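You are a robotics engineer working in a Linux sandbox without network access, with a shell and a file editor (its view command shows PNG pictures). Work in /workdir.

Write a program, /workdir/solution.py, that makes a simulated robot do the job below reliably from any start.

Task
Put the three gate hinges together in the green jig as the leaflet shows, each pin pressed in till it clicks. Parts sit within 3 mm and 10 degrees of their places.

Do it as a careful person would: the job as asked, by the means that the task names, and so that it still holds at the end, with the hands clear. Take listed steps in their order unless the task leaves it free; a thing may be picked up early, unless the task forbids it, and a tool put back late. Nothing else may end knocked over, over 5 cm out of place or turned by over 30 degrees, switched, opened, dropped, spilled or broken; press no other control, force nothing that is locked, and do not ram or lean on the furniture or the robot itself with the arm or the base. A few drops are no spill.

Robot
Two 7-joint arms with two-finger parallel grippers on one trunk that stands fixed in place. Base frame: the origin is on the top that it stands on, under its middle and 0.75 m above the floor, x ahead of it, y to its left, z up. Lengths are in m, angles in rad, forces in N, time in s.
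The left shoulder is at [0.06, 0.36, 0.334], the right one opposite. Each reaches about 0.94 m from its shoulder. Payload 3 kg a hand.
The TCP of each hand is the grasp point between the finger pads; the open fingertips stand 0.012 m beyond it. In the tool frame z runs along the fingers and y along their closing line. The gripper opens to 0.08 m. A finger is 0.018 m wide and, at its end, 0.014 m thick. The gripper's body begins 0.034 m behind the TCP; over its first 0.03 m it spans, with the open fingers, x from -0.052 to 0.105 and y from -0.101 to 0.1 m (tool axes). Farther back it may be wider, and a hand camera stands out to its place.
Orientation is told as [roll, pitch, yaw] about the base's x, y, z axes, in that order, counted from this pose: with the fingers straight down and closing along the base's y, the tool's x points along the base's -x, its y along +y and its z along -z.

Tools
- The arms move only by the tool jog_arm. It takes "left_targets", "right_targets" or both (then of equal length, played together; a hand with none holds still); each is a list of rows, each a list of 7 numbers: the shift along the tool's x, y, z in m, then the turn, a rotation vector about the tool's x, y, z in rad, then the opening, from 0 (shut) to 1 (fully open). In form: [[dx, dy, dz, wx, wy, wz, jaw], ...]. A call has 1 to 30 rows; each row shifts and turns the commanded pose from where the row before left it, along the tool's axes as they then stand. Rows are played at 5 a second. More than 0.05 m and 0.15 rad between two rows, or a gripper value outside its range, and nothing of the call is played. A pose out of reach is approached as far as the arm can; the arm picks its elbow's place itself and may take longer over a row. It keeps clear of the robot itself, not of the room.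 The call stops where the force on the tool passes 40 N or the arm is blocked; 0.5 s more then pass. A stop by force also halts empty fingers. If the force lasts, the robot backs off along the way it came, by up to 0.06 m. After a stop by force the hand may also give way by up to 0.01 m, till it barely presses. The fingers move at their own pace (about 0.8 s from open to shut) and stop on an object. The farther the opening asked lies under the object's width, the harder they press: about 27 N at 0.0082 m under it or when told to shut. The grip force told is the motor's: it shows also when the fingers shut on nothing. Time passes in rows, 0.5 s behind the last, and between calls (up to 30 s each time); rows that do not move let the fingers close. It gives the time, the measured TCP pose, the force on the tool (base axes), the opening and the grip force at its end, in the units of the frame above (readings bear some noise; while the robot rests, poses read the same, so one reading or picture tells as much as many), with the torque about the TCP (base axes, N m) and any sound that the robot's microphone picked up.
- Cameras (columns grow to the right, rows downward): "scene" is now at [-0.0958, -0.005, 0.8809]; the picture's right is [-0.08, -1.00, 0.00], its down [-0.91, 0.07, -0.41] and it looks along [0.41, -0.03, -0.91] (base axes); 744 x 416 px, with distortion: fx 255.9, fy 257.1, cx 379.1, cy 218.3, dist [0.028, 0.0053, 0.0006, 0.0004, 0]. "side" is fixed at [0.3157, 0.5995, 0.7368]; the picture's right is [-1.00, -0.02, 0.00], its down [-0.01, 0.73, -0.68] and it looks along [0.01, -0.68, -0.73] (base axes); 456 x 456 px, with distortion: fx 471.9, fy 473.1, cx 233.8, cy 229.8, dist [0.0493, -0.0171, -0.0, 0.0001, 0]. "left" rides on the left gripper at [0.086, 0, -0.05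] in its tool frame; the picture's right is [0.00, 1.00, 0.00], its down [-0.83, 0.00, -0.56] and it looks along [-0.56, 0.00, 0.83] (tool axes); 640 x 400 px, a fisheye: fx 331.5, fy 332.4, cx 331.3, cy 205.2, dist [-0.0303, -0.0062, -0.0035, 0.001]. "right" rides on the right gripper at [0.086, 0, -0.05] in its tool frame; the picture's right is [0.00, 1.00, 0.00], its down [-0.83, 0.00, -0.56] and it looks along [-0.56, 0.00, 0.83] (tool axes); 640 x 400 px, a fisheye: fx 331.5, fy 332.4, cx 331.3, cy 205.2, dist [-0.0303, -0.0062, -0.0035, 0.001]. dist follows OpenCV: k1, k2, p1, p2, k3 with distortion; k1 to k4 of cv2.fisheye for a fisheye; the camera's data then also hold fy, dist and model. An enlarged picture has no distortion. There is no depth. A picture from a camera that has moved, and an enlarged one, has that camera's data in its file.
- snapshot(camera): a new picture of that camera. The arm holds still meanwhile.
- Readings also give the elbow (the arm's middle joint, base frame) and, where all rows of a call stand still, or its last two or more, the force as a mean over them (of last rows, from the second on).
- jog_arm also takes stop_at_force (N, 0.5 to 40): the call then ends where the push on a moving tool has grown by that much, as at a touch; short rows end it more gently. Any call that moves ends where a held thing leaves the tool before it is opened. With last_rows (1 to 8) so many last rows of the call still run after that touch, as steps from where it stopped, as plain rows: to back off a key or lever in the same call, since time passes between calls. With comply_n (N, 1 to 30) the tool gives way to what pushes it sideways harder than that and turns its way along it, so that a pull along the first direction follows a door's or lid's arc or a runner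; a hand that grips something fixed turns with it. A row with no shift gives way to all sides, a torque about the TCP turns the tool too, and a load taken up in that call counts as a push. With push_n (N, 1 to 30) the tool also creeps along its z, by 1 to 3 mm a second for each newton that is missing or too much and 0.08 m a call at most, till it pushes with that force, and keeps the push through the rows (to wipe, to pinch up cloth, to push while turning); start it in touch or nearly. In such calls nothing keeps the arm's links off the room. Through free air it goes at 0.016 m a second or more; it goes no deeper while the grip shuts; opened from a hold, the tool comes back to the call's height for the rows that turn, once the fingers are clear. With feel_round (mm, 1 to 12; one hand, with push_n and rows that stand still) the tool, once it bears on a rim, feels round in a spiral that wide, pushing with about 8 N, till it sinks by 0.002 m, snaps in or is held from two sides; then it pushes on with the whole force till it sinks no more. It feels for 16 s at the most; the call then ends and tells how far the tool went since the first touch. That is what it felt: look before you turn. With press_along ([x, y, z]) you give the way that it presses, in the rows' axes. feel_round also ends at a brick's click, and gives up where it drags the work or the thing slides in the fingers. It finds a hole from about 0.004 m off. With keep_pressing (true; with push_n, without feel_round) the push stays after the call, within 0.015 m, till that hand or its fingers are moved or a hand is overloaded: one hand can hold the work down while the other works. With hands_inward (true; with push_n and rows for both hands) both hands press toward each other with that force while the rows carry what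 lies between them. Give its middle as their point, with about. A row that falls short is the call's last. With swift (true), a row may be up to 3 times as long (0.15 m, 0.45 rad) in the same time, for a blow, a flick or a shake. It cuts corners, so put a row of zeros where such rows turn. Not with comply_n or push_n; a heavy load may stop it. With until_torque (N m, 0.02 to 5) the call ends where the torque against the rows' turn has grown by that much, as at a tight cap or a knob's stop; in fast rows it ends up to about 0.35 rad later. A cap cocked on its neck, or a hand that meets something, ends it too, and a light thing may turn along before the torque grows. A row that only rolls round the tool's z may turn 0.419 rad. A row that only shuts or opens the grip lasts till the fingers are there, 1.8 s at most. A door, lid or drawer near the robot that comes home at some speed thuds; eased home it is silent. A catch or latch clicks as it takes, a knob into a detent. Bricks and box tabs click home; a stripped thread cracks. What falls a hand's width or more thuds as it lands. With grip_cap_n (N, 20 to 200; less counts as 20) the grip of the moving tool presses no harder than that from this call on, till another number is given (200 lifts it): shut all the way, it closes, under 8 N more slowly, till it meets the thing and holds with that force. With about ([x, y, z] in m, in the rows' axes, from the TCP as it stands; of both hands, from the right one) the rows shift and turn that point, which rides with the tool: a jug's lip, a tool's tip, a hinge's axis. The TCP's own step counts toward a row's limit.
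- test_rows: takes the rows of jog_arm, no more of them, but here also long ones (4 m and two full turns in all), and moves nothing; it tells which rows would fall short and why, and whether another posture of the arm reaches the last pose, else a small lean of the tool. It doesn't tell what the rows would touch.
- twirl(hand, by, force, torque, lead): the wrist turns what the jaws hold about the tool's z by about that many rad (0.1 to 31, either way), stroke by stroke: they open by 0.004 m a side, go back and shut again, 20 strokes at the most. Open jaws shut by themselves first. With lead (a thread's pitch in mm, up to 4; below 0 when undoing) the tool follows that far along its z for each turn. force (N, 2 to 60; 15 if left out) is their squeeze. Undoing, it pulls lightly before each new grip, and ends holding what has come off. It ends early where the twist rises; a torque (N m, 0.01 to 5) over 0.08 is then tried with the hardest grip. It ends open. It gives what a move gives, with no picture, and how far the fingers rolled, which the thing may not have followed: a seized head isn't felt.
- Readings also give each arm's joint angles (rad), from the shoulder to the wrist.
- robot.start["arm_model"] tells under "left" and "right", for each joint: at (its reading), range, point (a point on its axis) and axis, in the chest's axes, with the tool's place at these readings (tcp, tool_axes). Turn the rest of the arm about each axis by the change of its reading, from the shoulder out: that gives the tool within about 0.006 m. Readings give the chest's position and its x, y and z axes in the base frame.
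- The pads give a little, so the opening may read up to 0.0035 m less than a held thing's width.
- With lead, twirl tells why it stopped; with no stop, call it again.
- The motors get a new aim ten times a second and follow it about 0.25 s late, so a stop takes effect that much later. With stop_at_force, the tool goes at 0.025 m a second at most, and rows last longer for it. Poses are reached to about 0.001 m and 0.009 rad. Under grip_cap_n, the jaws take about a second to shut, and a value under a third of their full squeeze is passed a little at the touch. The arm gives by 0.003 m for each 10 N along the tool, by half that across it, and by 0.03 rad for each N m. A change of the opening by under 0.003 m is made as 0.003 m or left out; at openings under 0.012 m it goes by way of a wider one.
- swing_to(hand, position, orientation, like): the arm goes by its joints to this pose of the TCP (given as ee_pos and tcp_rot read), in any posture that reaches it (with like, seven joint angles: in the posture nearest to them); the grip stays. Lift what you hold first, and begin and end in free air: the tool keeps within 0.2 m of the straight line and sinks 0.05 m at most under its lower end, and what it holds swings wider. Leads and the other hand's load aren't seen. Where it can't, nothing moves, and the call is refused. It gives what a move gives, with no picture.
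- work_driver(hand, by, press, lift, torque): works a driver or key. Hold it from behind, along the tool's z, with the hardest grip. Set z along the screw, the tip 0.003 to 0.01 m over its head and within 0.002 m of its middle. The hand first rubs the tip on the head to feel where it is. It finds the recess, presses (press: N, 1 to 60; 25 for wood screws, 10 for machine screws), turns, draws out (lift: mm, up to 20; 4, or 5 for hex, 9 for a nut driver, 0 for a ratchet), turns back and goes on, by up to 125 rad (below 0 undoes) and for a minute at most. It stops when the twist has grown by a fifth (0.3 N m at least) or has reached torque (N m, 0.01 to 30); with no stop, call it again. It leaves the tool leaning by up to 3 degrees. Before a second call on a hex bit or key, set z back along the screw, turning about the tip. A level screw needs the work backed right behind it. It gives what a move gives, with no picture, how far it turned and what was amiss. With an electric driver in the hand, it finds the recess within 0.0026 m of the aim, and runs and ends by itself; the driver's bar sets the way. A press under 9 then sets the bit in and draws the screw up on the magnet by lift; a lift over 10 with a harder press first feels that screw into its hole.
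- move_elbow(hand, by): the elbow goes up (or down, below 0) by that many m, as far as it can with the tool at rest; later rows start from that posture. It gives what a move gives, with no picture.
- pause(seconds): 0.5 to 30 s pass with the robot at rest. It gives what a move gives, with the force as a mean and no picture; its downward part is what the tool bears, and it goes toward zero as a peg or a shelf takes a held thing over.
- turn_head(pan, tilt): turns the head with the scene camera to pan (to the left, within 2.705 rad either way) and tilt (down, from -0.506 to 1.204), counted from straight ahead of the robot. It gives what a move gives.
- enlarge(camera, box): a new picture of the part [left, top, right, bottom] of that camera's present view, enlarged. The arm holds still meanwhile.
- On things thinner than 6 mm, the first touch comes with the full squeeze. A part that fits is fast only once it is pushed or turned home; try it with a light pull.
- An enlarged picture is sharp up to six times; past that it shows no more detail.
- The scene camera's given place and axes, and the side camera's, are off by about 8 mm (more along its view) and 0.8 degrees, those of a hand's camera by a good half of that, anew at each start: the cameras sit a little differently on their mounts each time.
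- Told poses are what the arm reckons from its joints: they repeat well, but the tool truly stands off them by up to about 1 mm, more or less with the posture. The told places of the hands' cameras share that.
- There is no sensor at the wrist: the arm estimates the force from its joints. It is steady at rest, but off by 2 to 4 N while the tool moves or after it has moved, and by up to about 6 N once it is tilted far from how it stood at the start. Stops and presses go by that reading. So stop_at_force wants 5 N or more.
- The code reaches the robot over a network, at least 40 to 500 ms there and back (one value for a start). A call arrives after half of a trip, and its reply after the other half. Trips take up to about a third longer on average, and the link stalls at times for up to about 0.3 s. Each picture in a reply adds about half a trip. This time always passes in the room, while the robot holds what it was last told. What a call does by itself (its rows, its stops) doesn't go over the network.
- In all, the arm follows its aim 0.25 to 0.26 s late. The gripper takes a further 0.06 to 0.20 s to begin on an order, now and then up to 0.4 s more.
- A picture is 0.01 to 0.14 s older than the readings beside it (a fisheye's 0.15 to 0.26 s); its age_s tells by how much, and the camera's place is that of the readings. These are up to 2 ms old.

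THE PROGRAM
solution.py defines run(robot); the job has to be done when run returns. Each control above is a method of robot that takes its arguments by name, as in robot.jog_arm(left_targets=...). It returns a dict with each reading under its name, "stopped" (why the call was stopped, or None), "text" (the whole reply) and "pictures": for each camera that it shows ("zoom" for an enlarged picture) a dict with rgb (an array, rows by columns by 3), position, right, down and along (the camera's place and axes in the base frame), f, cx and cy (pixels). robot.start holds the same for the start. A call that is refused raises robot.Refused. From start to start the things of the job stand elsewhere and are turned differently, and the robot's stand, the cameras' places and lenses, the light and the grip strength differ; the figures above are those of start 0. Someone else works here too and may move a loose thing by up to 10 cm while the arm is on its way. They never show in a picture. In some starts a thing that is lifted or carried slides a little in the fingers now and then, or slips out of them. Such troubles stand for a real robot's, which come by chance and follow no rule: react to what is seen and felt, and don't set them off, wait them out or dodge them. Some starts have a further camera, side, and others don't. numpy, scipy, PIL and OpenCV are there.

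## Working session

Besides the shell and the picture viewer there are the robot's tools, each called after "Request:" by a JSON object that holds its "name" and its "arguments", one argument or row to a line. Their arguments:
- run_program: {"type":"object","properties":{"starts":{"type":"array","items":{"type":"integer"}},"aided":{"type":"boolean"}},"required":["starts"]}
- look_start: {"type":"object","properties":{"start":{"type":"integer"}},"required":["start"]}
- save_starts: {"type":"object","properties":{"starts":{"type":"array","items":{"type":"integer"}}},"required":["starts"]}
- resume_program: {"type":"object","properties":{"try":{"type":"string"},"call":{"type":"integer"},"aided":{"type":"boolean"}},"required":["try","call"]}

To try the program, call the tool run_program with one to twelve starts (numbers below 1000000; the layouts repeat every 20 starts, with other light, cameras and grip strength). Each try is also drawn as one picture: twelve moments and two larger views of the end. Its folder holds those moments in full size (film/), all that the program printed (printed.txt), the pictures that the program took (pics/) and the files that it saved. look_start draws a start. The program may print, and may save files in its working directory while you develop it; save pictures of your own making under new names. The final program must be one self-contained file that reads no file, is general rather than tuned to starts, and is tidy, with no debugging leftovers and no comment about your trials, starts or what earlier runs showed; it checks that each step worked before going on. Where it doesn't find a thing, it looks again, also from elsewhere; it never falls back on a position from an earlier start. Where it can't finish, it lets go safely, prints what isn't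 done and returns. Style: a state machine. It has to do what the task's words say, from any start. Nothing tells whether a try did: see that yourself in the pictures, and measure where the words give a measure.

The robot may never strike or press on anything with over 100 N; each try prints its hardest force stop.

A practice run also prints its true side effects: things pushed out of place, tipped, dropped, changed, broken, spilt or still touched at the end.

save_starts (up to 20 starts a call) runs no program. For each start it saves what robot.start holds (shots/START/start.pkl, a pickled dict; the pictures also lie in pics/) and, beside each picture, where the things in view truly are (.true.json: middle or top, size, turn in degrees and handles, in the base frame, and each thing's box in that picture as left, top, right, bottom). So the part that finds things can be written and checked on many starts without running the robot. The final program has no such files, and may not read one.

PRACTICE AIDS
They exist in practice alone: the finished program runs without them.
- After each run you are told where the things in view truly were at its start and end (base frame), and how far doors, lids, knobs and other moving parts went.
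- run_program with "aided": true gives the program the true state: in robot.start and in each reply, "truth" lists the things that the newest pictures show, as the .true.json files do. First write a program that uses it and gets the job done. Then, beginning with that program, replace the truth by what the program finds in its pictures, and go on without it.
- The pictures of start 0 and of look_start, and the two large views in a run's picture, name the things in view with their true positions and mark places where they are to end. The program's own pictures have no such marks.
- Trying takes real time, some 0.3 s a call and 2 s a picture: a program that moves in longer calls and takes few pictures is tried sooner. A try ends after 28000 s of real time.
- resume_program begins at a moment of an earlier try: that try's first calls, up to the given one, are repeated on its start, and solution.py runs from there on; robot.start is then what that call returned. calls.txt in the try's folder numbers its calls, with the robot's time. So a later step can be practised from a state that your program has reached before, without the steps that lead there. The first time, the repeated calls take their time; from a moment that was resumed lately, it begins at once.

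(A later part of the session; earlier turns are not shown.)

```bash
cd /workdir && cat src/a_head.py src/b_geom.py src/c_kin.py src/d_space.py
```

```text
"""Assemble three lift-off gate hinges in their jig."""

from collections import namedtuple

import cv2
import numpy as np
from scipy.ndimage import gaussian_filter1d, maximum_filter1d, minimum_filter1d
from scipy.optimize import least_squares
from scipy.spatial.transform import Rotation

HANDS = ("left", "right")
OTHER = {"left": "right", "right": "left"}
UP = np.array([0.0, 0.0, 1.0])
MM = 0.001


# ---------------------------------------------------------------- poses

POINTING_DOWN = np.diag([-1.0, 1.0, -1.0])


def unit(v):
    return v / (np.linalg.norm(v, axis=-1, keepdims=True) + 1e-12)


def wrap(angle):
    return (angle + np.pi) % (2 * np.pi) - np.pi


def turn(rotvec):
    return Rotation.from_rotvec(rotvec).as_matrix()


def about_z(angle):
    return turn(np.multiply.outer(angle, UP))


def transposed(m):
    return np.swapaxes(m, -1, -2)


def pose(place=(0, 0, 0), axes=np.eye(3)):
    result = np.eye(4)
    result[:3, :3], result[:3, 3] = axes, place
    return result


def standing(x, y, z, yaw=0.0):
    return pose((x, y, z), about_z(yaw))


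def shifted(frame, by):
    return pose(by) @ frame


def inverse(frame):
    return np.linalg.inv(frame)


def apply(frame, points):
    return np.asarray(points) @ frame[:3, :3].T + frame[:3, 3]


def yaw_of(frame):
    return np.arctan2(frame[1, 0], frame[0, 0])


def lean_of(frame):
    return np.arccos(np.clip(frame[2, 2], -1, 1))


def difference(a, b):
    """Shift and turn that lead from pose a to pose b, in the outer axes."""
    return np.r_[b[:3, 3] - a[:3, 3], Rotation.from_matrix(b[:3, :3] @ a[:3, :3].T).as_rotvec()]


def nudged(frame, step):
    """The pose shifted and turned about its own origin, in the outer axes."""
    return pose(frame[:3, 3] + step[:3], turn(step[3:]) @ frame[:3, :3])


# ---------------------------------------------------------------- arm model

LINK_A = (0, 0, 0, 0.0825, -0.0825, 0, 0.088)
LINK_D = (0.333, 0, 0.316, 0, 0.384, 0, 0)
LINK_TWIST = turn(np.outer((0, -1, 1, 1, -1, 1, 1), (np.pi / 2, 0, 0)))
TOOL_LENGTH = 0.207
ARM_FOOT = {"left": np.array([0.06, 0.36, 0.001]), "right": np.array([0.06, -0.36, 0.001])}
JOINT_SIGN = {"left": np.array([-1, 1, -1, -1, -1, -1, -1]), "right": np.array([1, 1, 1, -1, 1, -1, 1])}
JOINT_ZERO = {"left": np.array([0, 0, 0, 0, 0, np.pi, -np.pi / 4]),
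              "right": np.array([0, 0, 0, 0, 0, np.pi, np.pi / 4])}
JOINT_LOW = np.array([-2.862, -1.727, -2.862, 0.105, -2.862, -0.575, -3.647])
JOINT_HIGH = np.array([2.862, 1.727, 2.862, 3.036, 2.862, 3.124, 2.076])

# Balls (x, y, z, radius) that cover the seven links and the gripper's body.
LINK_BALLS = (
    [(0, -.075, 0, .055), (0, -.03, 0, .058), (0, -.04, -.06, .055), (0, -.015, -.11, .057), (0, 0, -.16, .057)],
    [(0, 0, .03, .058), (0, 0, .075, .055), (0, -.06, .04, .055), (0, -.11, .015, .057), (0, -.16, 0, .057)],
    [(0, 0, -.1, .057), (.02, .01, -.055, .055), (.0825, .06, 0, .053), (.0825, .025, 0, .055)],
    [(0, 0, .025, .055), (0, 0, .06, .053), (-.0825, .1, 0, .056), (-.06, .055, .015, .054)],
    [(0, 0, -.22, .056), (0, .035, -.18, .045), (0, .07, -.13, .036), (0, .085, -.09, .034),
     (0, .09, -.05, .036), (0, .08, 0, .048), (0, .04, 0, .048)],
    [(0, 0, .005, .049), (.045, 0, .005, .047), (.088, .04, 0, .043), (.088, -.01, 0, .045)],
    [(0, 0, .075, .044), (.04, .04, .083, .026), (.058, .058, .083, .022)],
    [(0, y, -.088, .031) for y in (-.074, -.037, 0, .037, .074)]
    + [(0, y, -.058, .024) for y in (-.08, -.053, -.027, 0, .027, .053, .08)]
    + [(0, -.091, -.046, .014), (0, .091, -.046, .014), (-.029, 0, -.058, .024), (.029, 0, -.058, .024)]
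    + [(.096, -.012, -.045, .009), (.096, .012, -.045, .009), (.093, 0, -.064, .02), (.06, 0, -.075, .018)],
)
BALL_LINK = np.array([link for link, balls in enumerate(LINK_BALLS, 1) for _ in balls])
BALLS = np.array([ball for balls in LINK_BALLS for ball in balls])


def link_frames(hand, joints):
    """Frames of the foot, the links and the tool, for each row of joint angles."""
    angles = np.atleast_2d(joints) * JOINT_SIGN[hand] + JOINT_ZERO[hand]
    frames = np.tile(pose(ARM_FOOT[hand]), (len(angles), 9, 1, 1))
    step = np.tile(np.eye(4), (len(angles), 1, 1))
    for i, twist in enumerate(LINK_TWIST):
        step[:, :3, :3] = twist @ about_z(angles[:, i])
        step[:, :3, 3] = twist @ (LINK_A[i], 0, LINK_D[i])
        frames[:, i + 1] = frames[:, i] @ step
    frames[:, 8] = frames[:, 7] @ standing(0, 0, TOOL_LENGTH, np.pi - JOINT_ZERO[hand][6])
    return frames


def postures(hand, tool, count=72):
    """Joint angles that put the tool at a pose, sampled along the last joint."""
    sign, zero = JOINT_SIGN[hand], JOINT_ZERO[hand]
    t7 = np.linspace(JOINT_LOW[6], JOINT_HIGH[6], count) * sign[6] + zero[6]
    axes6 = tool[:3, :3] @ about_z(zero[6] - np.pi) @ transposed(LINK_TWIST[6] @ about_z(t7))
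    wrist = tool[:3, 3] - TOOL_LENGTH * tool[:3, 2] - LINK_A[6] * axes6[:, :, 0]
    back = np.einsum("nji,nj->ni", axes6, ARM_FOOT[hand] + LINK_D[0] * UP - wrist)
    upper, fore = np.hypot(LINK_D[2], LINK_A[3]), np.hypot(LINK_D[4], LINK_A[3])
    cosine = (upper ** 2 + fore ** 2 - (back ** 2).sum(1)) / (2 * upper * fore)
    t4 = (np.arccos(np.clip(cosine, -1, 1)) - np.pi
          - np.arctan2(LINK_A[3], LINK_D[2]) - np.arctan2(LINK_A[3], LINK_D[4]))
    elbow = LINK_TWIST[3] @ about_z(t4)
    shoulder = np.einsum("nji,j->ni", elbow, (-LINK_A[3], 0, -LINK_D[2])) - (LINK_A[4], LINK_D[4], 0)
    sine = back[:, 2] / shoulder[:, 0]
    reached = (np.abs(cosine) < 1) & (np.abs(sine) < 1)
    middle, found = (JOINT_LOW + JOINT_HIGH) / 2, []
    first = np.arcsin(np.clip(sine, -1, 1))
    for t5 in (first, np.pi - first):
        t6 = np.arctan2(shoulder[:, 1], shoulder[:, 0] * np.cos(t5)) - np.arctan2(back[:, 1], back[:, 0])
        axes3 = axes6 @ transposed(elbow @ LINK_TWIST[4] @ about_z(t5) @ LINK_TWIST[5] @ about_z(t6))
        for side in (1, -1):
            t1 = np.arctan2(side * axes3[:, 1, 2], side * axes3[:, 0, 2])
            t2 = side * np.arccos(np.clip(axes3[:, 2, 2], -1, 1))
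            t3 = np.arctan2(side * axes3[:, 2, 1], -side * axes3[:, 2, 0])
            joints = wrap((np.stack([t1, t2, t3, t4, t5, t6, t7], 1) - zero) * sign - middle) + middle
            found.append(joints[reached & (joint_room(joints) > 0)])
    return np.concatenate(found)


def joint_room(joints):
    return np.minimum(joints - JOINT_LOW, JOINT_HIGH - joints).min(-1)


def glide(hand, joints, goals):
    """Postures along straight tool moves (one goal for each row of joints), by least joint motion."""
    joints = np.atleast_2d(joints)
    goals = np.broadcast_to(goals, (len(joints), 4, 4))

    def gap(tools):
        twist = Rotation.from_matrix(goals[:, :3, :3] @ transposed(tools[:, :3, :3])).as_rotvec()
        return np.c_[goals[:, :3, 3] - tools[:, :3, 3], twist]

    steps = 2 + int((np.abs(gap(link_frames(hand, joints)[:, 8])) / ((0.01,) * 3 + (0.1,) * 3)).max())
    track = [joints]
    for left in [*range(steps, 0, -1), 1]:
        frames = link_frames(hand, track[-1])
        axes = frames[:, 1:8, :3, 2] * JOINT_SIGN[hand][:, None]
        rates = np.concatenate([np.cross(axes, frames[:, 8:, :3, 3] - frames[:, 1:8, :3, 3]), axes], 2)
        weights = np.linalg.solve(transposed(rates) @ rates + 1e-6 * np.eye(6), gap(frames[:, 8])[..., None] / left)
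        track.append(track[-1] + (rates @ weights)[..., 0])
    return np.stack(track, 1)


# ---------------------------------------------------------------- free space

SELF_PAIRS = np.nonzero((BALL_LINK[:, None] <= 2) & (BALL_LINK[None] >= 5)
                        | (BALL_LINK[:, None] == 5) & (BALLS[:, None, 2] < -0.1) & (BALL_LINK[None] == 8))
MOVING = BALL_LINK >= 3
GAP_ROBOT, GAP_THINGS, GAP_JOINT = 0.023, 0.004, 0.04

# The robot keeps a wide sleeve round each forearm free of the other arm and of the head's mast.
SLEEVE = np.array([(0, 0, z, 0.122) for z in (0, -0.06, -0.12, -0.19, -0.26)])
FOOT_DRUM, FOOT_RADIUS = (0.052, 0.36, 0.124), 0.087
MAST = np.linspace((0, 0, 0.1, -0.006), (-0.07, 0, 0.6, -0.006), 10)


def block(frame, low, high):
    """An obstacle: a box between two corners in the given frame."""
    low, high = np.array(low, float), np.array(high, float)
    return frame @ pose((low + high) / 2), (high - low) / 2


FIXTURES = [
    block(pose(), (-0.11, -0.024, 0), (0.074, 0.024, 0.097)),
    block(pose(), (-0.05, -0.05, 0), (0.05, 0.05, 0.05)),
    block(pose((0, 0, 0.09), turn((0, -0.14, 0))), (-0.025, -0.025, 0), (0.025, 0.025, 0.9)),
    block(pose((-0.1, 0, 0.9)), (-0.08, -0.1, -0.08), (0.08, 0.1, 0.1)),
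]


def finger_balls(opening):
    return np.array([(0, side * (opening / 2 + out), z, radius) for side in (-1, 1)
                     for out, z, radius in ((.007, .003, .009), (.009, -.01, .011), (.016, -.025, .013))])


def ball_places(frames, links, balls):
    frames = frames[:, links]
    return np.einsum("nkij,kj->nki", frames[..., :3, :3], balls[:, :3]) + frames[..., :3, 3]


def box_gaps(places, radii, boxes):
    """Least distance between balls and boxes, for each row of places."""
    least = np.full(len(places), np.inf)
    for frame, half in boxes:
        outside = np.abs((places - frame[:3, 3]) @ frame[:3, :3]) - half
        gaps = np.linalg.norm(np.maximum(outside, 0), axis=2) + np.minimum(outside.max(2), 0) - radii
        least = np.minimum(least, gaps.min(1))
    return least


def ball_gaps(places, radii, balls):
    """Least distance between moving balls and fixed ones, for each row of places."""
    squares = (places ** 2).sum(2)[..., None] + (balls[:, :3] ** 2).sum(1) - 2 * places @ balls[:, :3].T
    return ((np.sqrt(np.abs(squares)) - balls[:, 3]).min(2) - radii).min(1)


def foot_gaps(places, radii):
    """Least distance between balls and the drums that the robot keeps free round the feet of its arms."""
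    out = np.hypot(places[..., 0] - FOOT_DRUM[0], np.abs(places[..., 1]) - FOOT_DRUM[1]) - FOOT_RADIUS
    return (np.hypot(np.maximum(out, 0), np.maximum(places[..., 2] - FOOT_DRUM[2], 0)) - radii).min(1)


class Space:
    """Where one arm may go while the other stands still; without other_joints, as if that were away.

    extra are the balls that ride on the tool: its fingers and its load. A bolder arm goes nearer to things."""

    def __init__(self, hand, other_joints, boxes, extra, boldness=3.0):
        self.hand, self.boxes, self.extra, self.boldness = hand, FIXTURES + boxes, extra, boldness
        self.other = MAST
        if other_joints is not None:
            frames = link_frames(OTHER[hand], other_joints)
            links, balls = np.r_[BALL_LINK, [5] * len(SLEEVE), 8], np.r_[BALLS, SLEEVE, [(0, 0, 0, 0.06)]]
            self.other = np.r_[MAST, np.c_[ball_places(frames, links, balls)[0], balls[:, 3]]]

    def slack(self, joints):
        """How much more room than needed each posture leaves (below 0: too little)."""
        joints = np.atleast_2d(joints)
        frames = link_frames(self.hand, joints)
        places, radii = ball_places(frames, BALL_LINK, BALLS), BALLS[:, 3]
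        a, b = SELF_PAIRS
        own = (np.linalg.norm(places[:, a] - places[:, b], axis=2) - radii[a] - radii[b]).min(1)
        feet = foot_gaps(places[:, MOVING], radii[MOVING])
        places = np.concatenate([places[:, MOVING], ball_places(frames, [8] * len(self.extra), self.extra)], 1)
        radii = np.r_[radii[MOVING], self.extra[:, 3]]
        arms = ball_gaps(places, radii, self.other)
        sleeve = ball_gaps(ball_places(frames, [5] * len(SLEEVE), SLEEVE), SLEEVE[:, 3], self.other)
        things = np.minimum(box_gaps(places, radii, self.boxes), (places[..., 2] - radii).min(1))
        return np.min([np.min([own, feet, arms, sleeve], axis=0) - GAP_ROBOT, self.boldness * (things - GAP_THINGS),
                       0.25 * (joint_room(joints) - GAP_JOINT)], axis=0)

    def route(self, start, goal, tries=900):
        """Postures between which the joints may move straight; None where there is no way."""
        ends = np.array([start, goal])
        end_slack = self.slack(ends)
        end_tools = link_frames(self.hand, ends)[:, 8, :3, 3]

        def clear(way):
            away = np.linalg.norm(link_frames(self.hand, way)[:, None, 8, :3, 3] - end_tools, axis=2)
            wanted = np.minimum((end_slack - 0.002 + 0.1 * away).min(1), 0.012)
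            return (self.slack(way) >= wanted).all()

        def straight(a, b):
            way = np.linspace(a, b, 3 + int(np.abs(b - a) @ (12, 12, 12, 12, 6, 6, 4)))
            return clear(way[1::4]) and clear(way)

        def length(way):
            return (np.linalg.norm(np.diff(way, axis=0) * (1, 1, 1, 1, .6, .6, .3), axis=1) + 0.1).sum()

        if straight(start, goal):
            return [goal]
        random, trees, ways = np.random.default_rng(0), ([[start]], [[goal]]), []
        for attempt in range(tries):
            via = start + (goal - start) * random.uniform() + random.normal(size=7) * random.uniform(0.05, 0.25 + attempt / tries)
            if not clear(via[None]):
                continue
            links = []
            for tree in trees:
                nearest = tree[:1] + sorted(tree[1:], key=lambda way: length([way[-1], via]))[:3]
                link = next((way + [via] for way in nearest if straight(way[-1], via)), None)
                if link:
                    tree.append(link)
                    links.append(link)
            if len(links) == 2:
                ways.append(links[0] + links[1][-2::-1])
            if len(ways) >= 8:
                break
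        if not ways:
            return None
        way, i = min(ways, key=length), 1
        while i < len(way) - 1:
            if straight(way[i - 1], way[i + 1]):
                del way[i]
            else:
                i += 1
        return way[1:]
```

```bash
cd /workdir && cat src/e_rig.py src/f_shape.py src/g_things.py
```

```text
# ---------------------------------------------------------------- robot

FULL_OPENING = 0.08
REST_POSTURES = np.array([(a, -0.45, heading - a, 2.0, 0, 1.55, 0)
                          for a, heading in ((0, 0), (.3, 0), (-.3, 0), (.6, 0), (-.6, 0), (1., 0), (-1., 0))])


class Trouble(Exception):
    """A step did not go as intended."""


class Rig:
    """The two arms, moved in the base frame."""

    def __init__(self, robot):
        self.robot, self.reading = robot, robot.start
        self.aim = {hand: FULL_OPENING for hand in HANDS}

    def call(self, tool, **arguments):
        try:
            reply = getattr(self.robot, tool)(**arguments)
        except self.robot.Refused as refusal:
            raise Trouble(f"{tool} was refused: {refusal}") from None
        if "left_ee_pos" in reply:
            self.reading = reply
        return reply

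    def tool(self, hand):
        axes = Rotation.from_euler("xyz", self.reading[hand + "_tcp_rot"]).as_matrix()
        return pose(self.reading[hand + "_ee_pos"], axes @ POINTING_DOWN)

    def joints(self, hand):
        return np.array(self.reading[hand + "_joint angles"])

    def opening(self, hand):
        return self.reading[hand + "_gripper_width"]

    def force(self, hand):
        return np.array(self.reading.get(hand + "_mean force", self.reading[hand + "_force"]))

    def play(self, hand, rows, **options):
        jaw = float(np.clip(self.aim[hand] / FULL_OPENING, 0, 1))
        rows = [[*map(float, row), jaw] for row in rows]
        return self.call("jog_arm", **{hand + "_targets": rows}, **options)

    def jog(self, hand, *goals, stride=0.02, **options):
        """Move the tool straight from pose to pose."""
        tool, rows = self.tool(hand), []
        for goal in goals:
            gap = difference(tool, goal)
            count = 1 + int(max(np.linalg.norm(gap[:3]) / stride, np.linalg.norm(gap[3:]) / 0.1))
            axes = turn(np.outer(np.arange(count) / count, gap[3:])) @ tool[:3, :3]
            rows.extend(np.c_[gap[:3] @ axes, gap[3:] @ axes] / count)
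            tool = goal
        return self.play(hand, rows, **options)

    def set_opening(self, hand, opening, **options):
        self.aim[hand] = opening
        return self.play(hand, np.zeros((1, 6)), **options)

    def swing(self, hand, joints):
        """Move the joints straight to a posture, in pieces short enough for the robot to accept.

        Gives how far the joints ended from it."""
        way = np.linspace(self.joints(hand), joints, 25)
        tools = link_frames(hand, way)[:, 8]
        done, end = 0, len(way) - 1
        while done < end:
            places = tools[done:end + 1, :3, 3]
            stray = np.linalg.norm(places - np.linspace(places[0], places[-1], len(places)), axis=1).max()
            if stray > 0.15 or places[:, 2].min() < places[[0, -1], 2].min() - 0.035:
                end -= 1
                continue
            angles = Rotation.from_matrix(tools[end, :3, :3] @ POINTING_DOWN).as_euler("xyz")
            try:
                reply = self.call("swing_to", hand=hand, position=tools[end, :3, 3].tolist(),
                                  orientation=angles.tolist(), like=way[end].tolist())
            except Trouble:
                if end == done + 1:
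                    raise
                end = done + max(1, (end - done) // 3)
                continue
            if reply["stopped"]:
                raise Trouble(reply["stopped"])
            done, end = end, len(way) - 1
        return np.abs(self.joints(hand) - joints).max()


# ---------------------------------------------------------------- shapes

class Shape:
    """The edges and the solid pieces of a thing, in its own frame."""

    def __init__(self):
        self.edges, self.solids, self.rods, self.balls = [], [], [], []

    def line(self, a, b, count=12):
        a, b = np.array(a, float), np.array(b, float)
        self.edges.append(np.c_[np.linspace(a, b, count + 2)[1:-1], np.tile(unit(b - a), (count, 1))])

    def frame(self, corners, count=12):
        for a, b in zip(corners, np.roll(corners, 1, 0)):
            self.line(a, b, count)

    def ring(self, radius, z, centre=(0, 0), gap=0.0, count=48):
        angle = gap + (np.arange(count) + 0.5) * 2 * (np.pi - gap) / count
        out = np.c_[np.cos(angle), np.sin(angle), 0 * angle]
        self.edges.append(np.c_[(*centre, z) + radius * out, np.cross(UP, out)])

    def slab(self, low, high):
        middle, half = np.add(high, low) / 2, np.subtract(high, low) / 2
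        self.solids.append(lambda p: (np.abs(p - middle) - half).max(-1))

    def rod(self, radius, low, high, centre=(0, 0), bore=-1.0, outlined=True):
        def distance(p):
            out = np.hypot(p[..., 0] - centre[0], p[..., 1] - centre[1])
            return np.max([out - radius, bore - out, low - p[..., 2], p[..., 2] - high], axis=0)
        self.solids.append(distance)
        if outlined:
            self.rods.append((radius, low, high, np.array(centre)))

    def ball(self, radius, z):
        self.solids.append(lambda p: np.linalg.norm(p - z * UP, axis=-1) - radius)
        self.balls.append((radius, z * UP))

    def outline(self, eye):
        """Points and directions of the edges, with the silhouettes seen from eye."""
        extra = Shape()
        for radius, low, high, centre in self.rods:
            dx, dy = eye[:2] - centre
            spread = np.arccos(min(1.0, radius / np.hypot(dx, dy)))
            for angle in np.arctan2(dy, dx) + np.array([-spread, spread]):
                side = centre + radius * np.array([np.cos(angle), np.sin(angle)])
                extra.line((*side, low), (*side, high), 12)
        for radius, centre in self.balls:
            toward, near = unit(eye - centre), radius / np.linalg.norm(eye - centre)
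            across = unit(np.cross(toward, (0.01, 0.02, 1)))
            out = turn(np.outer(np.arange(40) * np.pi / 20, toward)) @ across
            extra.edges.append(np.c_[centre + radius * (near * toward + np.sqrt(1 - near ** 2) * out), np.cross(toward, out)])
        edges = np.concatenate(self.edges + extra.edges)
        return edges[:, :3], edges[:, 3:]

    def hides(self, points, eye, margin):
        """Which points lie behind this shape, grown by margin."""
        steps = np.geomspace(0.001, 0.16, 44)
        rays = points[:, None] + steps[:, None] * unit(eye - points)[:, None]
        hidden = np.zeros(len(points), bool)
        for distance in self.solids:
            hidden |= (distance(rays) < margin).any(1)
        return hidden


# ---------------------------------------------------------------- the things of the job

SIZES = ("small", "medium", "large")
BARREL_RADIUS = np.array([10.5, 12.0, 13.5]) * MM
BARREL_HEIGHT = np.array([42.0, 49.0, 56.0]) * MM
BLADE_REACH = np.array([52.5, 61.0, 69.5]) * MM
BLADE_THICKNESS = 4 * MM
PIN_RADIUS = np.array([6.0, 7.0, 8.0]) * MM
PIN_LENGTH, PIN_DEPTH, WASHER_HEIGHT = 52 * MM, 22 * MM, 5 * MM
PLATE_TOP, SOCKET_TOP, BOARD_TOP, PIN_BLOCK_TOP, POST_TOP = 12 * MM, 28 * MM, 11 * MM, 27 * MM, 20 * MM
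JIG_HALF, PIN_BLOCK_HALF = np.array([0.065, 0.13]), np.array([0.09, 0.022])
SOCKETS = np.array([(-0.015, y) for y in (0.085, 0.0, -0.085)])
LEAFLET_HALF_WIDTH, LEAFLET_LENGTH, LEAFLET_LEAN = 0.21, 0.306, np.radians(30)

# A way to hold a part: the width between the fingers and the poses of the tool, in the part's frame, that serve alike.
Grip = namedtuple("Grip", "cost width tools")


def rectangle(x0, x1, y0, y1, z):
    return np.array([(x0, y0, z), (x1, y0, z), (x1, y1, z), (x0, y1, z)])


def gripper_shape(opening):
    shape = Shape()
    shape.slab((-0.022, -0.104, -0.1), (0.022, 0.104, -0.035))
    for side in (-1, 1):
        for inner, outer, back, front in ((0.0005, 0.015, -0.011, 0.0125), (0.009, 0.028, -0.04, -0.008)):
            low, high = sorted(side * (opening / 2 + np.array([inner, outer])))
            shape.slab((-0.0105, low, back), (0.0105, high, front))
    return shape


def jig_shape():
    """The jig, with x along its slots."""
    shape = Shape()
    x, y = JIG_HALF - 1.25 * MM
    shape.frame(rectangle(-x, x, -y, y, PLATE_TOP), 24)
    shape.slab((-x, -y, 0), (x, y, PLATE_TOP))
    for centre, radius in zip(SOCKETS, BARREL_RADIUS):
        for wider, z in ((5.6, SOCKET_TOP), (2.0, SOCKET_TOP), (0.46, SOCKET_TOP - 1.5 * MM), (5.6, PLATE_TOP)):
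            shape.ring(radius + wider * MM, z, centre, gap=0.45, count=40)
        shape.rod(radius + 5.6 * MM, PLATE_TOP, SOCKET_TOP, centre, bore=radius + 2 * MM)
        near, far = centre[0] + 35.9 * MM, centre[0] + 50.05 * MM
        for side in (-1, 1):
            low, high = sorted(centre[1] + side * np.array([4.54, 8.07]) * MM)
            for z in (PLATE_TOP, 23 * MM):
                shape.frame(rectangle(near, far, low, high, z), 4)
            shape.slab((near, low - 2 * MM * (side > 0), 0), (far, high + 2 * MM * (side < 0), 20 * MM))
            shape.slab((near, low, 0), (far, high, 23 * MM))
    return shape


def leaf_shape(size, upper, with_blade=True):
    """A leaf standing on its foot, with x along the blade."""
    shape, radius, height = Shape(), BARREL_RADIUS[size], BARREL_HEIGHT[size]
    bore, notch = PIN_RADIUS[size] + 0.2 * MM, 0.2 * with_blade
    shape.ring(radius, 0.5 * MM, gap=notch)
    if upper:
        shape.rod(radius, 0.5 * MM, height - 0.9 * MM)
        shape.ring(radius, height - 0.9 * MM, gap=notch)
        shape.ball(0.61 * radius, height + 2.5 * MM + 0.515 * radius)
    else:
        shape.rod(radius, 0.5 * MM, height - 0.5 * MM, bore=bore + 0.8 * MM)
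        shape.ring(radius - 0.1 * MM, height - 0.3 * MM, gap=notch)
        shape.ring(bore + 0.8 * MM, height, count=36)
        shape.ring(bore, height - 0.8 * MM, count=24)
    if with_blade:
        end, low, high = BLADE_REACH[size] - 0.2 * MM, 0.3 * MM, height - 0.35 * MM
        for y in (-1.95 * MM, 1.95 * MM):
            shape.line((radius, y, low), (end, y, low), 16)
            shape.line((radius, y, high), (end, y, high), 20)
            shape.line((end, y, low), (end, y, high), 12)
        shape.line((end, -2 * MM, high), (end, 2 * MM, high), 3)
        shape.slab((radius - MM, -1.95 * MM, 0), (end, 1.95 * MM, high))
    return shape


def pin_shape(size):
    shape, radius = Shape(), PIN_RADIUS[size]
    shape.rod(radius, MM, PIN_LENGTH - MM)
    shape.ring(radius, 0.7 * MM)
    shape.ring(radius, PIN_LENGTH - MM)
    shape.ring(radius - MM, PIN_LENGTH)
    return shape


def washer_shape(size):
    shape, radius, bore = Shape(), BARREL_RADIUS[size] - 0.25 * MM, PIN_RADIUS[size] + 0.4 * MM
    shape.rod(radius, 0, WASHER_HEIGHT, bore=bore + 0.8 * MM, outlined=False)
    shape.ring(radius, 0.2 * MM)
    shape.ring(radius, WASHER_HEIGHT - 0.2 * MM)
    shape.ring(bore + 0.8 * MM, WASHER_HEIGHT)
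    return shape


class Part:
    """A loose part: what it is, where it belongs in the jig and where it was last seen."""

    def __init__(self, kind, size):
        self.kind, self.size, self.name = kind, size, f"{SIZES[size]} {kind}"
        self.frame, self.seated = None, False
        self.radius, self.height, self.reach = BARREL_RADIUS[size], BARREL_HEIGHT[size], 0.0
        shoulder = PLATE_TOP + BARREL_HEIGHT[size]
        pin_top = shoulder - PIN_DEPTH + PIN_LENGTH
        if kind == "pin":
            self.shape = self.core = pin_shape(size)
            self.radius, self.height, self.grip_level = PIN_RADIUS[size], PIN_LENGTH, PIN_LENGTH - 6 * MM
            self.store_level, level, self.mouth = BOARD_TOP, shoulder - PIN_DEPTH, shoulder
        elif kind == "washer":
            self.shape = self.core = washer_shape(size)
            self.radius, self.height, self.grip_level = self.radius - 0.25 * MM, WASHER_HEIGHT, WASHER_HEIGHT / 2
            self.store_level, level, self.mouth = POST_TOP, shoulder, pin_top
        else:
            upper = kind == "upper leaf"
            self.shape, self.core = leaf_shape(size, upper), leaf_shape(size, upper, with_blade=False)
            self.reach, self.store_level = BLADE_REACH[size], BOARD_TOP
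            self.grip_level = self.height - (5 if upper else 8) * MM
            self.height += upper * (2.5 * MM + 1.125 * self.radius)
            level, self.mouth = (shoulder + WASHER_HEIGHT, pin_top) if upper else (PLATE_TOP, SOCKET_TOP)
        self.seat = standing(*SOCKETS[size], level, np.pi * (kind == "upper leaf"))

    def corners(self, frame):
        r = self.radius
        points = [*rectangle(-r, r, -r, r, 0), *rectangle(-r, r, -r, r, self.height)]
        return apply(frame, points + [(self.reach, 0, 0), (self.reach, 0, self.grip_level)])

    def boxes(self):
        r = self.radius
        boxes = [block(self.frame, (-r, -r, 0), (r, r, self.height))]
        if self.reach:
            boxes.append(block(self.frame, (0, -2 * MM, 0), (self.reach, 2 * MM, BARREL_HEIGHT[self.size])))
        return boxes

    def balls(self, in_hand):
        """Balls in the tool's frame that cover the part while it is held."""
        r = self.radius
        levels = np.linspace(min(r, self.height) / 2, self.height - min(r, self.height) / 2, 3)
        middles = [(x, 0, z) for x in np.linspace(0, self.reach - r / 2, 4 if self.reach else 1) for z in levels]
        return np.c_[apply(in_hand, middles), np.full(len(middles), 1.1 * r)]

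    def grips(self):
        """The ways to hold the part, handiest first."""
        def tools(out, spins, lean, short=(0, 0, 0)):
            return [standing(out, 0, self.grip_level, np.radians(spin))
                    @ pose(axes=POINTING_DOWN @ turn((0, np.radians(lean), 0))) @ pose(short) for spin in spins]

        round_about = range(0, 360, 15)
        if self.kind == "pin":
            return [Grip(abs(lean) / 25, 2 * self.radius, tools(0, round_about, lean)) for lean in (0, -10, 10, -20, 20)]
        if self.kind == "washer":
            return [Grip(abs(lean) / 25 + 60 * out, 2 * self.radius, tools(0, round_about, lean, (out, 0, -7.5 * MM)))
                    for lean, out in ((0, 0), (-8, 0), (8, 0), (-16, 0), (16, 0), (-16, 4 * MM), (-21, 5 * MM), (-26, 5 * MM))]
        grips = [Grip(abs(by) / 300 + abs(lean) / 25 + 0.8 * (side == 0), 2 * self.radius, tools(0, [side + by], lean))
                 for side, turns in ((180, (0, -15, 15, -30, 30)), (0, (0, -30, 30)))
                 for by in turns for lean in (0, -10, 10)]
        grips += [Grip(0.4 + 20 * out + abs(lean) / 25, BLADE_THICKNESS, tools(out, [side], lean))
                  for out in (self.radius + 15 * MM, self.reach - 11 * MM) for side in (180, 0) for lean in (0, -10, 10)]
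        return sorted(grips, key=lambda grip: grip.cost)


class Bench:
    """What is known of the things on the top."""

    def __init__(self):
        self.parts = [Part(kind, size) for kind in ("lower leaf", "pin", "washer", "upper leaf") for size in range(3)]
        self.jig_shape, self.jig, self.leaflet, self.pin_block = jig_shape(), None, None, None
        self.surveyed = False

    def stack(self, size):
        return [part for part in self.parts if part.size == size and part.seated]

    def boxes(self, without=()):
        """The obstacles for the arms; where the things are not known yet, the room that they may take."""
        known = [part for part in self.parts if part.frame is not None]
        side = max([0.58] + [0.115 - part.frame[1, 3] for part in known])
        boxes = [block(pose(), (-1, -2, 0), (1, -side, 2)), block(pose(), (0.63, -1, 0), (1, 1, 2))]
        if self.leaflet is None:
            boxes.append(block(pose(), (0.1, -1, 0), (1, 1, 0.28)))
        else:
            face = self.leaflet @ pose(axes=turn((0, LEAFLET_LEAN, 0)))
            boxes.append(block(face, (-0.005, -LEAFLET_HALF_WIDTH - 0.005, 0), (0.05, LEAFLET_HALF_WIDTH + 0.005, LEAFLET_LENGTH)))
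        if not self.surveyed:
            boxes.append(block(pose(), (0.1, -1, 0), (1, 1, 0.09)))
        if self.pin_block is not None:
            boxes.append(block(self.pin_block, (*-PIN_BLOCK_HALF, 0), (*PIN_BLOCK_HALF, PIN_BLOCK_TOP)))
        if self.jig is not None:
            boxes.append(block(self.jig, (*-JIG_HALF, 0), (*JIG_HALF, PLATE_TOP)))
        return boxes + [box for part in known if part not in without for box in part.boxes()]

    def screens(self, near, without=()):
        """The shapes that may hide something at the place near."""
        return [(part.shape, part.frame) for part in self.parts if part.frame is not None and part not in without
                and np.linalg.norm(part.frame[:2, 3] - near[:2, 3]) < 0.12]
```

```bash
cd /workdir && cat src/h_sight.py src/i_pilot.py
```

```text
# ---------------------------------------------------------------- fitting shapes to pictures

DIRECTIONS = 12


def camera_pose(picture):
    axes = Rotation.from_matrix(np.array([picture[k] for k in ("right", "down", "along")], float).T)
    return pose(picture["position"], axes.as_matrix())


def sample(image, pixels):
    pixels = np.asarray(pixels, np.float32)
    return cv2.remap(image, pixels[..., 0], pixels[..., 1], cv2.INTER_LINEAR, borderMode=cv2.BORDER_REPLICATE)


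def edge_maps(image):
    """For each direction of an edge's normal, how clearly each pixel shows such an edge (0 to 1)."""
    image = cv2.GaussianBlur(np.sqrt(image + 10), (0, 0), 0.6)
    gx, gy = (cv2.Sobel(image, cv2.CV_32F, 1 - i, i, scale=1 / 8) for i in range(2))
    xx, xy, yy = (gx * gx).sum(2), (gx * gy).sum(2), (gy * gy).sum(2)
    size = np.sqrt(xx + yy) + 1e-6
    clear = size / (size + 0.08 + cv2.blur(size, (7, 7)))
    angle = np.arange(DIRECTIONS, dtype=np.float32)[:, None, None] * np.float32(np.pi / DIRECTIONS)
    along = (xx * np.cos(angle) ** 2 + xy * np.sin(2 * angle) + yy * np.sin(angle) ** 2) / size ** 2
    return clear * (along ** 6 - 0.15)


class View:
    """A picture from a hand camera, with the pose that the arm reckons for it."""

    def __init__(self, picture, told_mount, mount, opening):
        self.image = np.asarray(picture["rgb"], np.float32)
        self.tool = camera_pose(picture) @ inverse(told_mount)
        self.mount, self.opening = mount, opening
        self.focal = np.array([picture["f"], picture.get("fy", picture["f"])])
        self.centre = np.array([picture["cx"], picture["cy"]])
        self.fisheye = picture["dist"] if picture.get("model") == "fisheye" else None
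        self.size = np.array(self.image.shape[1::-1])

    @property
    def camera(self):
        return self.tool @ self.mount

    def pixels(self, points):
        """Where points, given in the camera's frame, show in the picture."""
        if self.fisheye is None:
            return points[..., :2] / np.maximum(points[..., 2:], 1e-3) * self.focal + self.centre
        out = np.linalg.norm(points[..., :2], axis=-1, keepdims=True) + 1e-9
        angle = np.arctan2(out, points[..., 2:])
        bent = angle * np.polyval([*self.fisheye[::-1], 1], angle ** 2)
        return points[..., :2] * bent / out * self.focal + self.centre

    def holds(self, pixels, border=3):
        return ((pixels > border) & (pixels < self.size - 1 - border)).all(-1)


class Trace:
    """The edges of a shape that a view shows, if the shape stands at a given frame."""

    def __init__(self, view, shape, frame, screens):
        self.view = view
        camera = view.camera
        eye = apply(inverse(frame), camera[:3, 3])
        points, ways = shape.outline(eye)
        local = inverse(camera) @ frame
        shown = np.flatnonzero(view.holds(view.pixels(apply(local, points))))
        shown = shown[~shape.hides(points[shown], eye, -0.1 * MM)]
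        for other, place in [*screens, (gripper_shape(view.opening), view.tool)]:
            into = inverse(place) @ frame
            shown = shown[~other.hides(apply(into, points[shown]), apply(into, eye), 0.0)]
        self.shown, self.points, self.ways = shown, points[shown], ways[shown]
        self.scale = view.focal[0] / np.median(np.linalg.norm(points - eye, axis=1))

    def pixels(self, local):
        return self.view.pixels(apply(local, self.points))

    def normals(self, local):
        way = self.view.pixels(apply(local, self.points + 0.1 * MM * self.ways)) - self.pixels(local)
        return unit(way[:, ::-1] * (1, -1))

    def offsets(self, local, reach):
        """How far across each edge point the picture shows an edge (pixels), and how clearly."""
        if not len(self.points):
            return np.zeros(0), np.zeros(0)
        pixels, normals = self.pixels(local), self.normals(local)
        reach = max(reach * self.scale, 0.9)
        pace = max(1.0, reach / 6)
        steps = pace * np.arange(-int(2.5 * reach / pace) - 5, int(2.5 * reach / pace) + 6)
        across = pixels[:, None] + steps[:, None] * normals[:, None]
        along = normals[:, None, ::-1] * (1, -1) * max(0.8, 0.2 * MM * self.scale)
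        profile = sum(sample(self.view.image, across + k * along) for k in range(-2, 3)) / 5
        profile = gaussian_filter1d(profile, 1.0, axis=1, mode="nearest")
        slope = np.linalg.norm(np.gradient(profile, axis=1), axis=2) / np.sqrt(profile.mean(2) + 10)
        before, at, after = slope[:, :-2], slope[:, 1:-1], slope[:, 2:]
        floor = minimum_filter1d(slope, 9, axis=1)[:, 1:-1]
        rise = (at - floor) * ((at > before) & (at >= after))
        clear = rise ** 2 / (rise ** 2 + (0.1 + 0.15 * maximum_filter1d(slope, 9, axis=1)[:, 1:-1]) ** 2)
        places = steps[1:-1] + pace * np.clip((after - before) / (4 * at - 2 * before - 2 * after + 1e-9), -1, 1)
        best = np.arange(len(pixels)), (clear * np.exp(-0.5 * (places / reach) ** 2)).argmax(1)
        return places[best], clear[best]


def settle(traces, locals_of, values, spreads, reaches=(0.8 * MM, 0.5 * MM, 0.3 * MM, 0.2 * MM)):
    """Adjust values till the traces lie on edges; locals_of(values) gives their frames in the cameras.

    Values are expected within spreads of zero. Gives them with the share of edge points that is borne out."""
    values = np.array(values, float)
    for reach in reaches:
        rows, gaps, weights, widths = [], [], [], []
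        trials = [locals_of(values + step) for step in np.diag(np.full(len(values), 1e-5))]
        for i, (trace, local) in enumerate(zip(traces, locals_of(values))):
            gap, clear = trace.offsets(local, reach)
            moves = np.stack([trace.pixels(trial[i]) for trial in trials], 2) - trace.pixels(local)[..., None]
            rows.append(np.einsum("ni,nij->nj", trace.normals(local), moves) / 1e-5 / trace.scale)
            gaps.append(gap / trace.scale)
            weights.append(clear)
            widths.append(np.full(len(gap), 0.6 / trace.scale))
        rows, gaps, weights, widths = map(np.concatenate, (rows, gaps, weights, widths))
        step = np.zeros(len(values))
        for narrowing in (1.0, 0.7, 0.5, 0.5):
            width = np.maximum(reach * narrowing, widths)
            weight = weights / (1 + ((gaps - rows @ step) / width) ** 2) ** 2 / (4 * width) ** 2
            normal = rows.T @ (weight[:, None] * rows) + np.diag(spreads ** -2.0)
            step = np.linalg.solve(normal, rows.T @ (weight * gaps) - values / spreads ** 2)
        values = values + step
    borne = weights * np.exp(-0.5 * ((gaps - rows @ step) / np.maximum(0.15 * MM, widths)) ** 2)
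    return values, borne.sum() / max(len(borne), 30)


def likely_shifts(traces, locals_of, spreads, grain, count):
    """The few sets of values, within about twice their spreads, that best lay the traces on edges."""
    origin, random, tables = np.zeros(len(spreads)), np.random.default_rng(0), []
    trials = [locals_of(step * 0.1) for step in np.diag(spreads)]
    for i, (trace, local) in enumerate(zip(traces, locals_of(origin))):
        shrink = min(1.0, 1 / (grain * trace.scale))
        maps = edge_maps(cv2.resize(trace.view.image, None, fx=shrink, fy=shrink, interpolation=cv2.INTER_AREA))
        normals, pixels = trace.normals(local), trace.pixels(local)
        layer = np.round(np.arctan2(normals[:, 1], normals[:, 0]) * DIRECTIONS / np.pi).astype(int) % DIRECTIONS
        moves = np.stack([trace.pixels(trial[i]) - pixels for trial in trials]) * 10 * shrink
        tables.append((np.pad(maps, ((0, 0), (1, 1), (1, 1))), layer, (pixels + 0.5) * shrink + 1, moves))

    def merits(shifts):
        total = 0.0
        for maps, layer, pixels, moves in tables:
            places = (pixels + np.tensordot(shifts, moves, 1)).astype(int)
            columns, rows = np.clip(places[..., 0], 0, maps.shape[2] - 1), np.clip(places[..., 1], 0, maps.shape[1] - 1)
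            total = total + maps[layer, rows, columns].sum(1)
        return total / max(30, sum(len(table[1]) for table in tables)) - 0.004 * (shifts ** 2).sum(1)

    moves = np.concatenate([table[3] for table in tables], 1).reshape(len(spreads), -1)
    metric = moves @ moves.T / max(1, moves.shape[1] / 2)
    blur = np.linalg.cholesky(np.linalg.inv(metric + np.eye(len(spreads))))
    shifts = random.normal(size=(4000, len(spreads))) * random.uniform(0.3, 1.5, (4000, 1))
    for keep, wander in ((200, 2.0), (100, 1.0), (60, 0.5)):
        shifts = shifts[np.argsort(-merits(shifts))[:keep]]
        near = np.repeat(shifts, 10, 0)
        shifts = np.r_[shifts, near + wander * random.normal(size=near.shape) @ blur.T]
    found = []
    for shift in shifts[np.argsort(-merits(shifts))]:
        if len(found) < count and all((shift - other) @ metric @ (shift - other) > 1 for other in found):
            found.append(shift)
    return [shift * spreads for shift in found]


def locate(views, shape, frame, spreads, screens=(), axes=np.eye(3), grain=0.7 * MM):
    """The frame near the given one in which the views best show the shape, and how well they do (0 to 1).

    spreads tell how far off it may be: three shifts along, then three turns about, the given axes."""
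    spreads, basis = np.maximum(spreads, 1e-6), np.kron(np.eye(2), axes)

    def placed(values):
        return nudged(frame, basis @ values)

    def locals_of(values):
        return [inverse(view.camera) @ placed(values) for view in views]

    def traces_at(values):
        return [Trace(view, shape, placed(values), screens) for view in views]

    origin = np.zeros(6)
    traces = traces_at(origin)
    if sum(len(trace.points) for trace in traces) < 10:
        return frame, 0.0
    fits = [settle(traces_at(values), locals_of, values, spreads)
            for values in likely_shifts(traces, locals_of, spreads, grain, 4)]
    fits.append(settle(traces, locals_of, origin, spreads))
    values, _ = max(fits, key=lambda fit: fit[1] - 0.004 * ((fit[0] / spreads) ** 2).sum())
    values, share = settle(traces_at(values), locals_of, values, spreads, (0.3 * MM, 0.2 * MM, 0.2 * MM))
    return placed(values), share


# ---------------------------------------------------------------- choosing postures and ways

Stance = namedtuple("Stance", "cost slack hand joints park tool")
LEAST_SLACK = -0.003


def stances(hand, now, tools, lift, boxes, opening):
    """Postures lift above any of the tool poses, from which the hand can go straight down to it; best first.

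    now holds the present joint angles of both arms. The other arm is parked elsewhere where that helps."""
    found = [postures(hand, tool, 90) for tool in tools]
    goals, joints = np.repeat(tools, [len(rows) for rows in found], 0), np.concatenate(found)
    usable = (joint_room(joints) > GAP_JOINT) & (np.abs(joints[:, 0]) < 2.2)
    goals, joints, result = goals[usable], joints[usable], []
    effort = 0.02 * np.abs(joints - now[hand]).sum(1) + 0.12 * joints[:, 4] ** 2

    def cramp(slack):
        return 100 * np.maximum(0, 0.015 - slack)

    for index, park in enumerate([now[OTHER[hand]], *REST_POSTURES] if len(joints) else []):
        space = Space(hand, park, boxes, finger_balls(opening))
        slack = space.slack(joints)
        best = np.argsort(effort + cramp(slack))[:30]
        best = best[slack[best] > LEAST_SLACK]
        if len(best):
            tracks = glide(hand, joints[best], pose(lift * UP) @ goals[best])
            slack = space.slack(tracks.reshape(-1, 7)).reshape(len(best), -1).min(1)
            haste = np.abs(np.diff(tracks, axis=1)).max((1, 2))
            costs = effort[best] + cramp(slack) + 3 * haste + 0.2 * (index > 0)
            result += [Stance(cost, room, hand, track[-1], park, goal)
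                       for cost, room, track, goal, pace in zip(costs, slack, tracks, goals[best], haste)
                       if room > LEAST_SLACK and pace < 0.25]
        if any(stance.slack > 0.013 for stance in result):
            break
        if index == 0 and Space(hand, None, boxes, space.extra).slack(joints).max() < max(
                [LEAST_SLACK] + [stance.slack + 0.002 for stance in result]):
            break
    return sorted(result, key=lambda stance: stance.cost)


class Pilot:
    """Brings a hand from one place of work to the next."""

    def __init__(self, rig, bench):
        self.rig, self.bench = rig, bench
        self.load = {hand: np.zeros((0, 4)) for hand in HANDS}

    def stances(self, hand, tools, lift=0.0, without=(), opening=FULL_OPENING):
        now = {each: self.rig.joints(each) for each in HANDS}
        return stances(hand, now, tools, lift, self.bench.boxes(without), opening)

    def travel(self, hand, joints):
        """Swing an arm to a posture, round the things and the other arm."""
        extra = np.r_[finger_balls(self.rig.opening(hand)), self.load[hand]]
        for _ in range(3):
            if np.abs(self.rig.joints(hand) - joints).max() < 0.03:
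                return
            space = Space(hand, self.rig.joints(OTHER[hand]), self.bench.boxes(), extra, boldness=0.5)
            way = space.route(self.rig.joints(hand), joints)
            if way is None:
                raise Trouble(f"the {hand} arm has no free way")
            if all(self.rig.swing(hand, posture) < 0.25 or posture is way[-1] for posture in way):
                return
        raise Trouble(f"the {hand} arm does not follow its way")

    def take_up(self, choices):
        """Go to the first of the stances that the robot accepts."""
        trouble = Trouble("no posture reaches the place")
        while choices:
            stance = choices[0]
            try:
                if Space(OTHER[stance.hand], self.rig.joints(stance.hand), [], finger_balls(FULL_OPENING)).slack(stance.park) < 0:
                    self.travel(stance.hand, REST_POSTURES[0])
                self.travel(OTHER[stance.hand], stance.park)
                self.travel(stance.hand, stance.joints)
                return stance
            except Trouble as error:
                trouble = error
                note(error)
                choices = [other for other in choices if np.abs(other.joints - stance.joints).max() > 0.3]
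        raise trouble


class Eyes:
    """The hand cameras."""

    def __init__(self, rig):
        pictures = rig.robot.start["pictures"]
        self.rig, self.told = rig, {hand: inverse(rig.tool(hand)) @ camera_pose(pictures[hand]) for hand in HANDS}
        self.mount = dict(self.told)
        self.lens = {hand: self.view_of(hand, pictures[hand]) for hand in HANDS}

    def view_of(self, hand, picture):
        return View(picture, self.told[hand], self.mount[hand], self.rig.opening(hand))

    def whole(self, hand):
        return self.view_of(hand, self.rig.call("snapshot", camera=hand)["pictures"][hand])

    def close(self, hand, points, margin=0.006):
        """An enlarged view of the points, with a margin round them."""
        lens = self.lens[hand]
        points = np.reshape(points, (-1, 1, 3)) + margin * np.r_[np.eye(3), -np.eye(3)]
        pixels = lens.pixels(apply(inverse(self.rig.tool(hand) @ self.mount[hand]), points.reshape(-1, 3)))
        low, high = np.clip(pixels.min(0), 0, lens.size), np.clip(pixels.max(0), 0, lens.size)
        half = np.clip((high - low).max() / 2, 54, lens.size.min() / 2)
        middle = np.clip((low + high) / 2, half, lens.size - half)
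        box = [int(value) for value in (*(middle - half), *(middle + half))]
        return self.view_of(hand, self.rig.call("enlarge", camera=hand, box=box)["pictures"]["zoom"])
```

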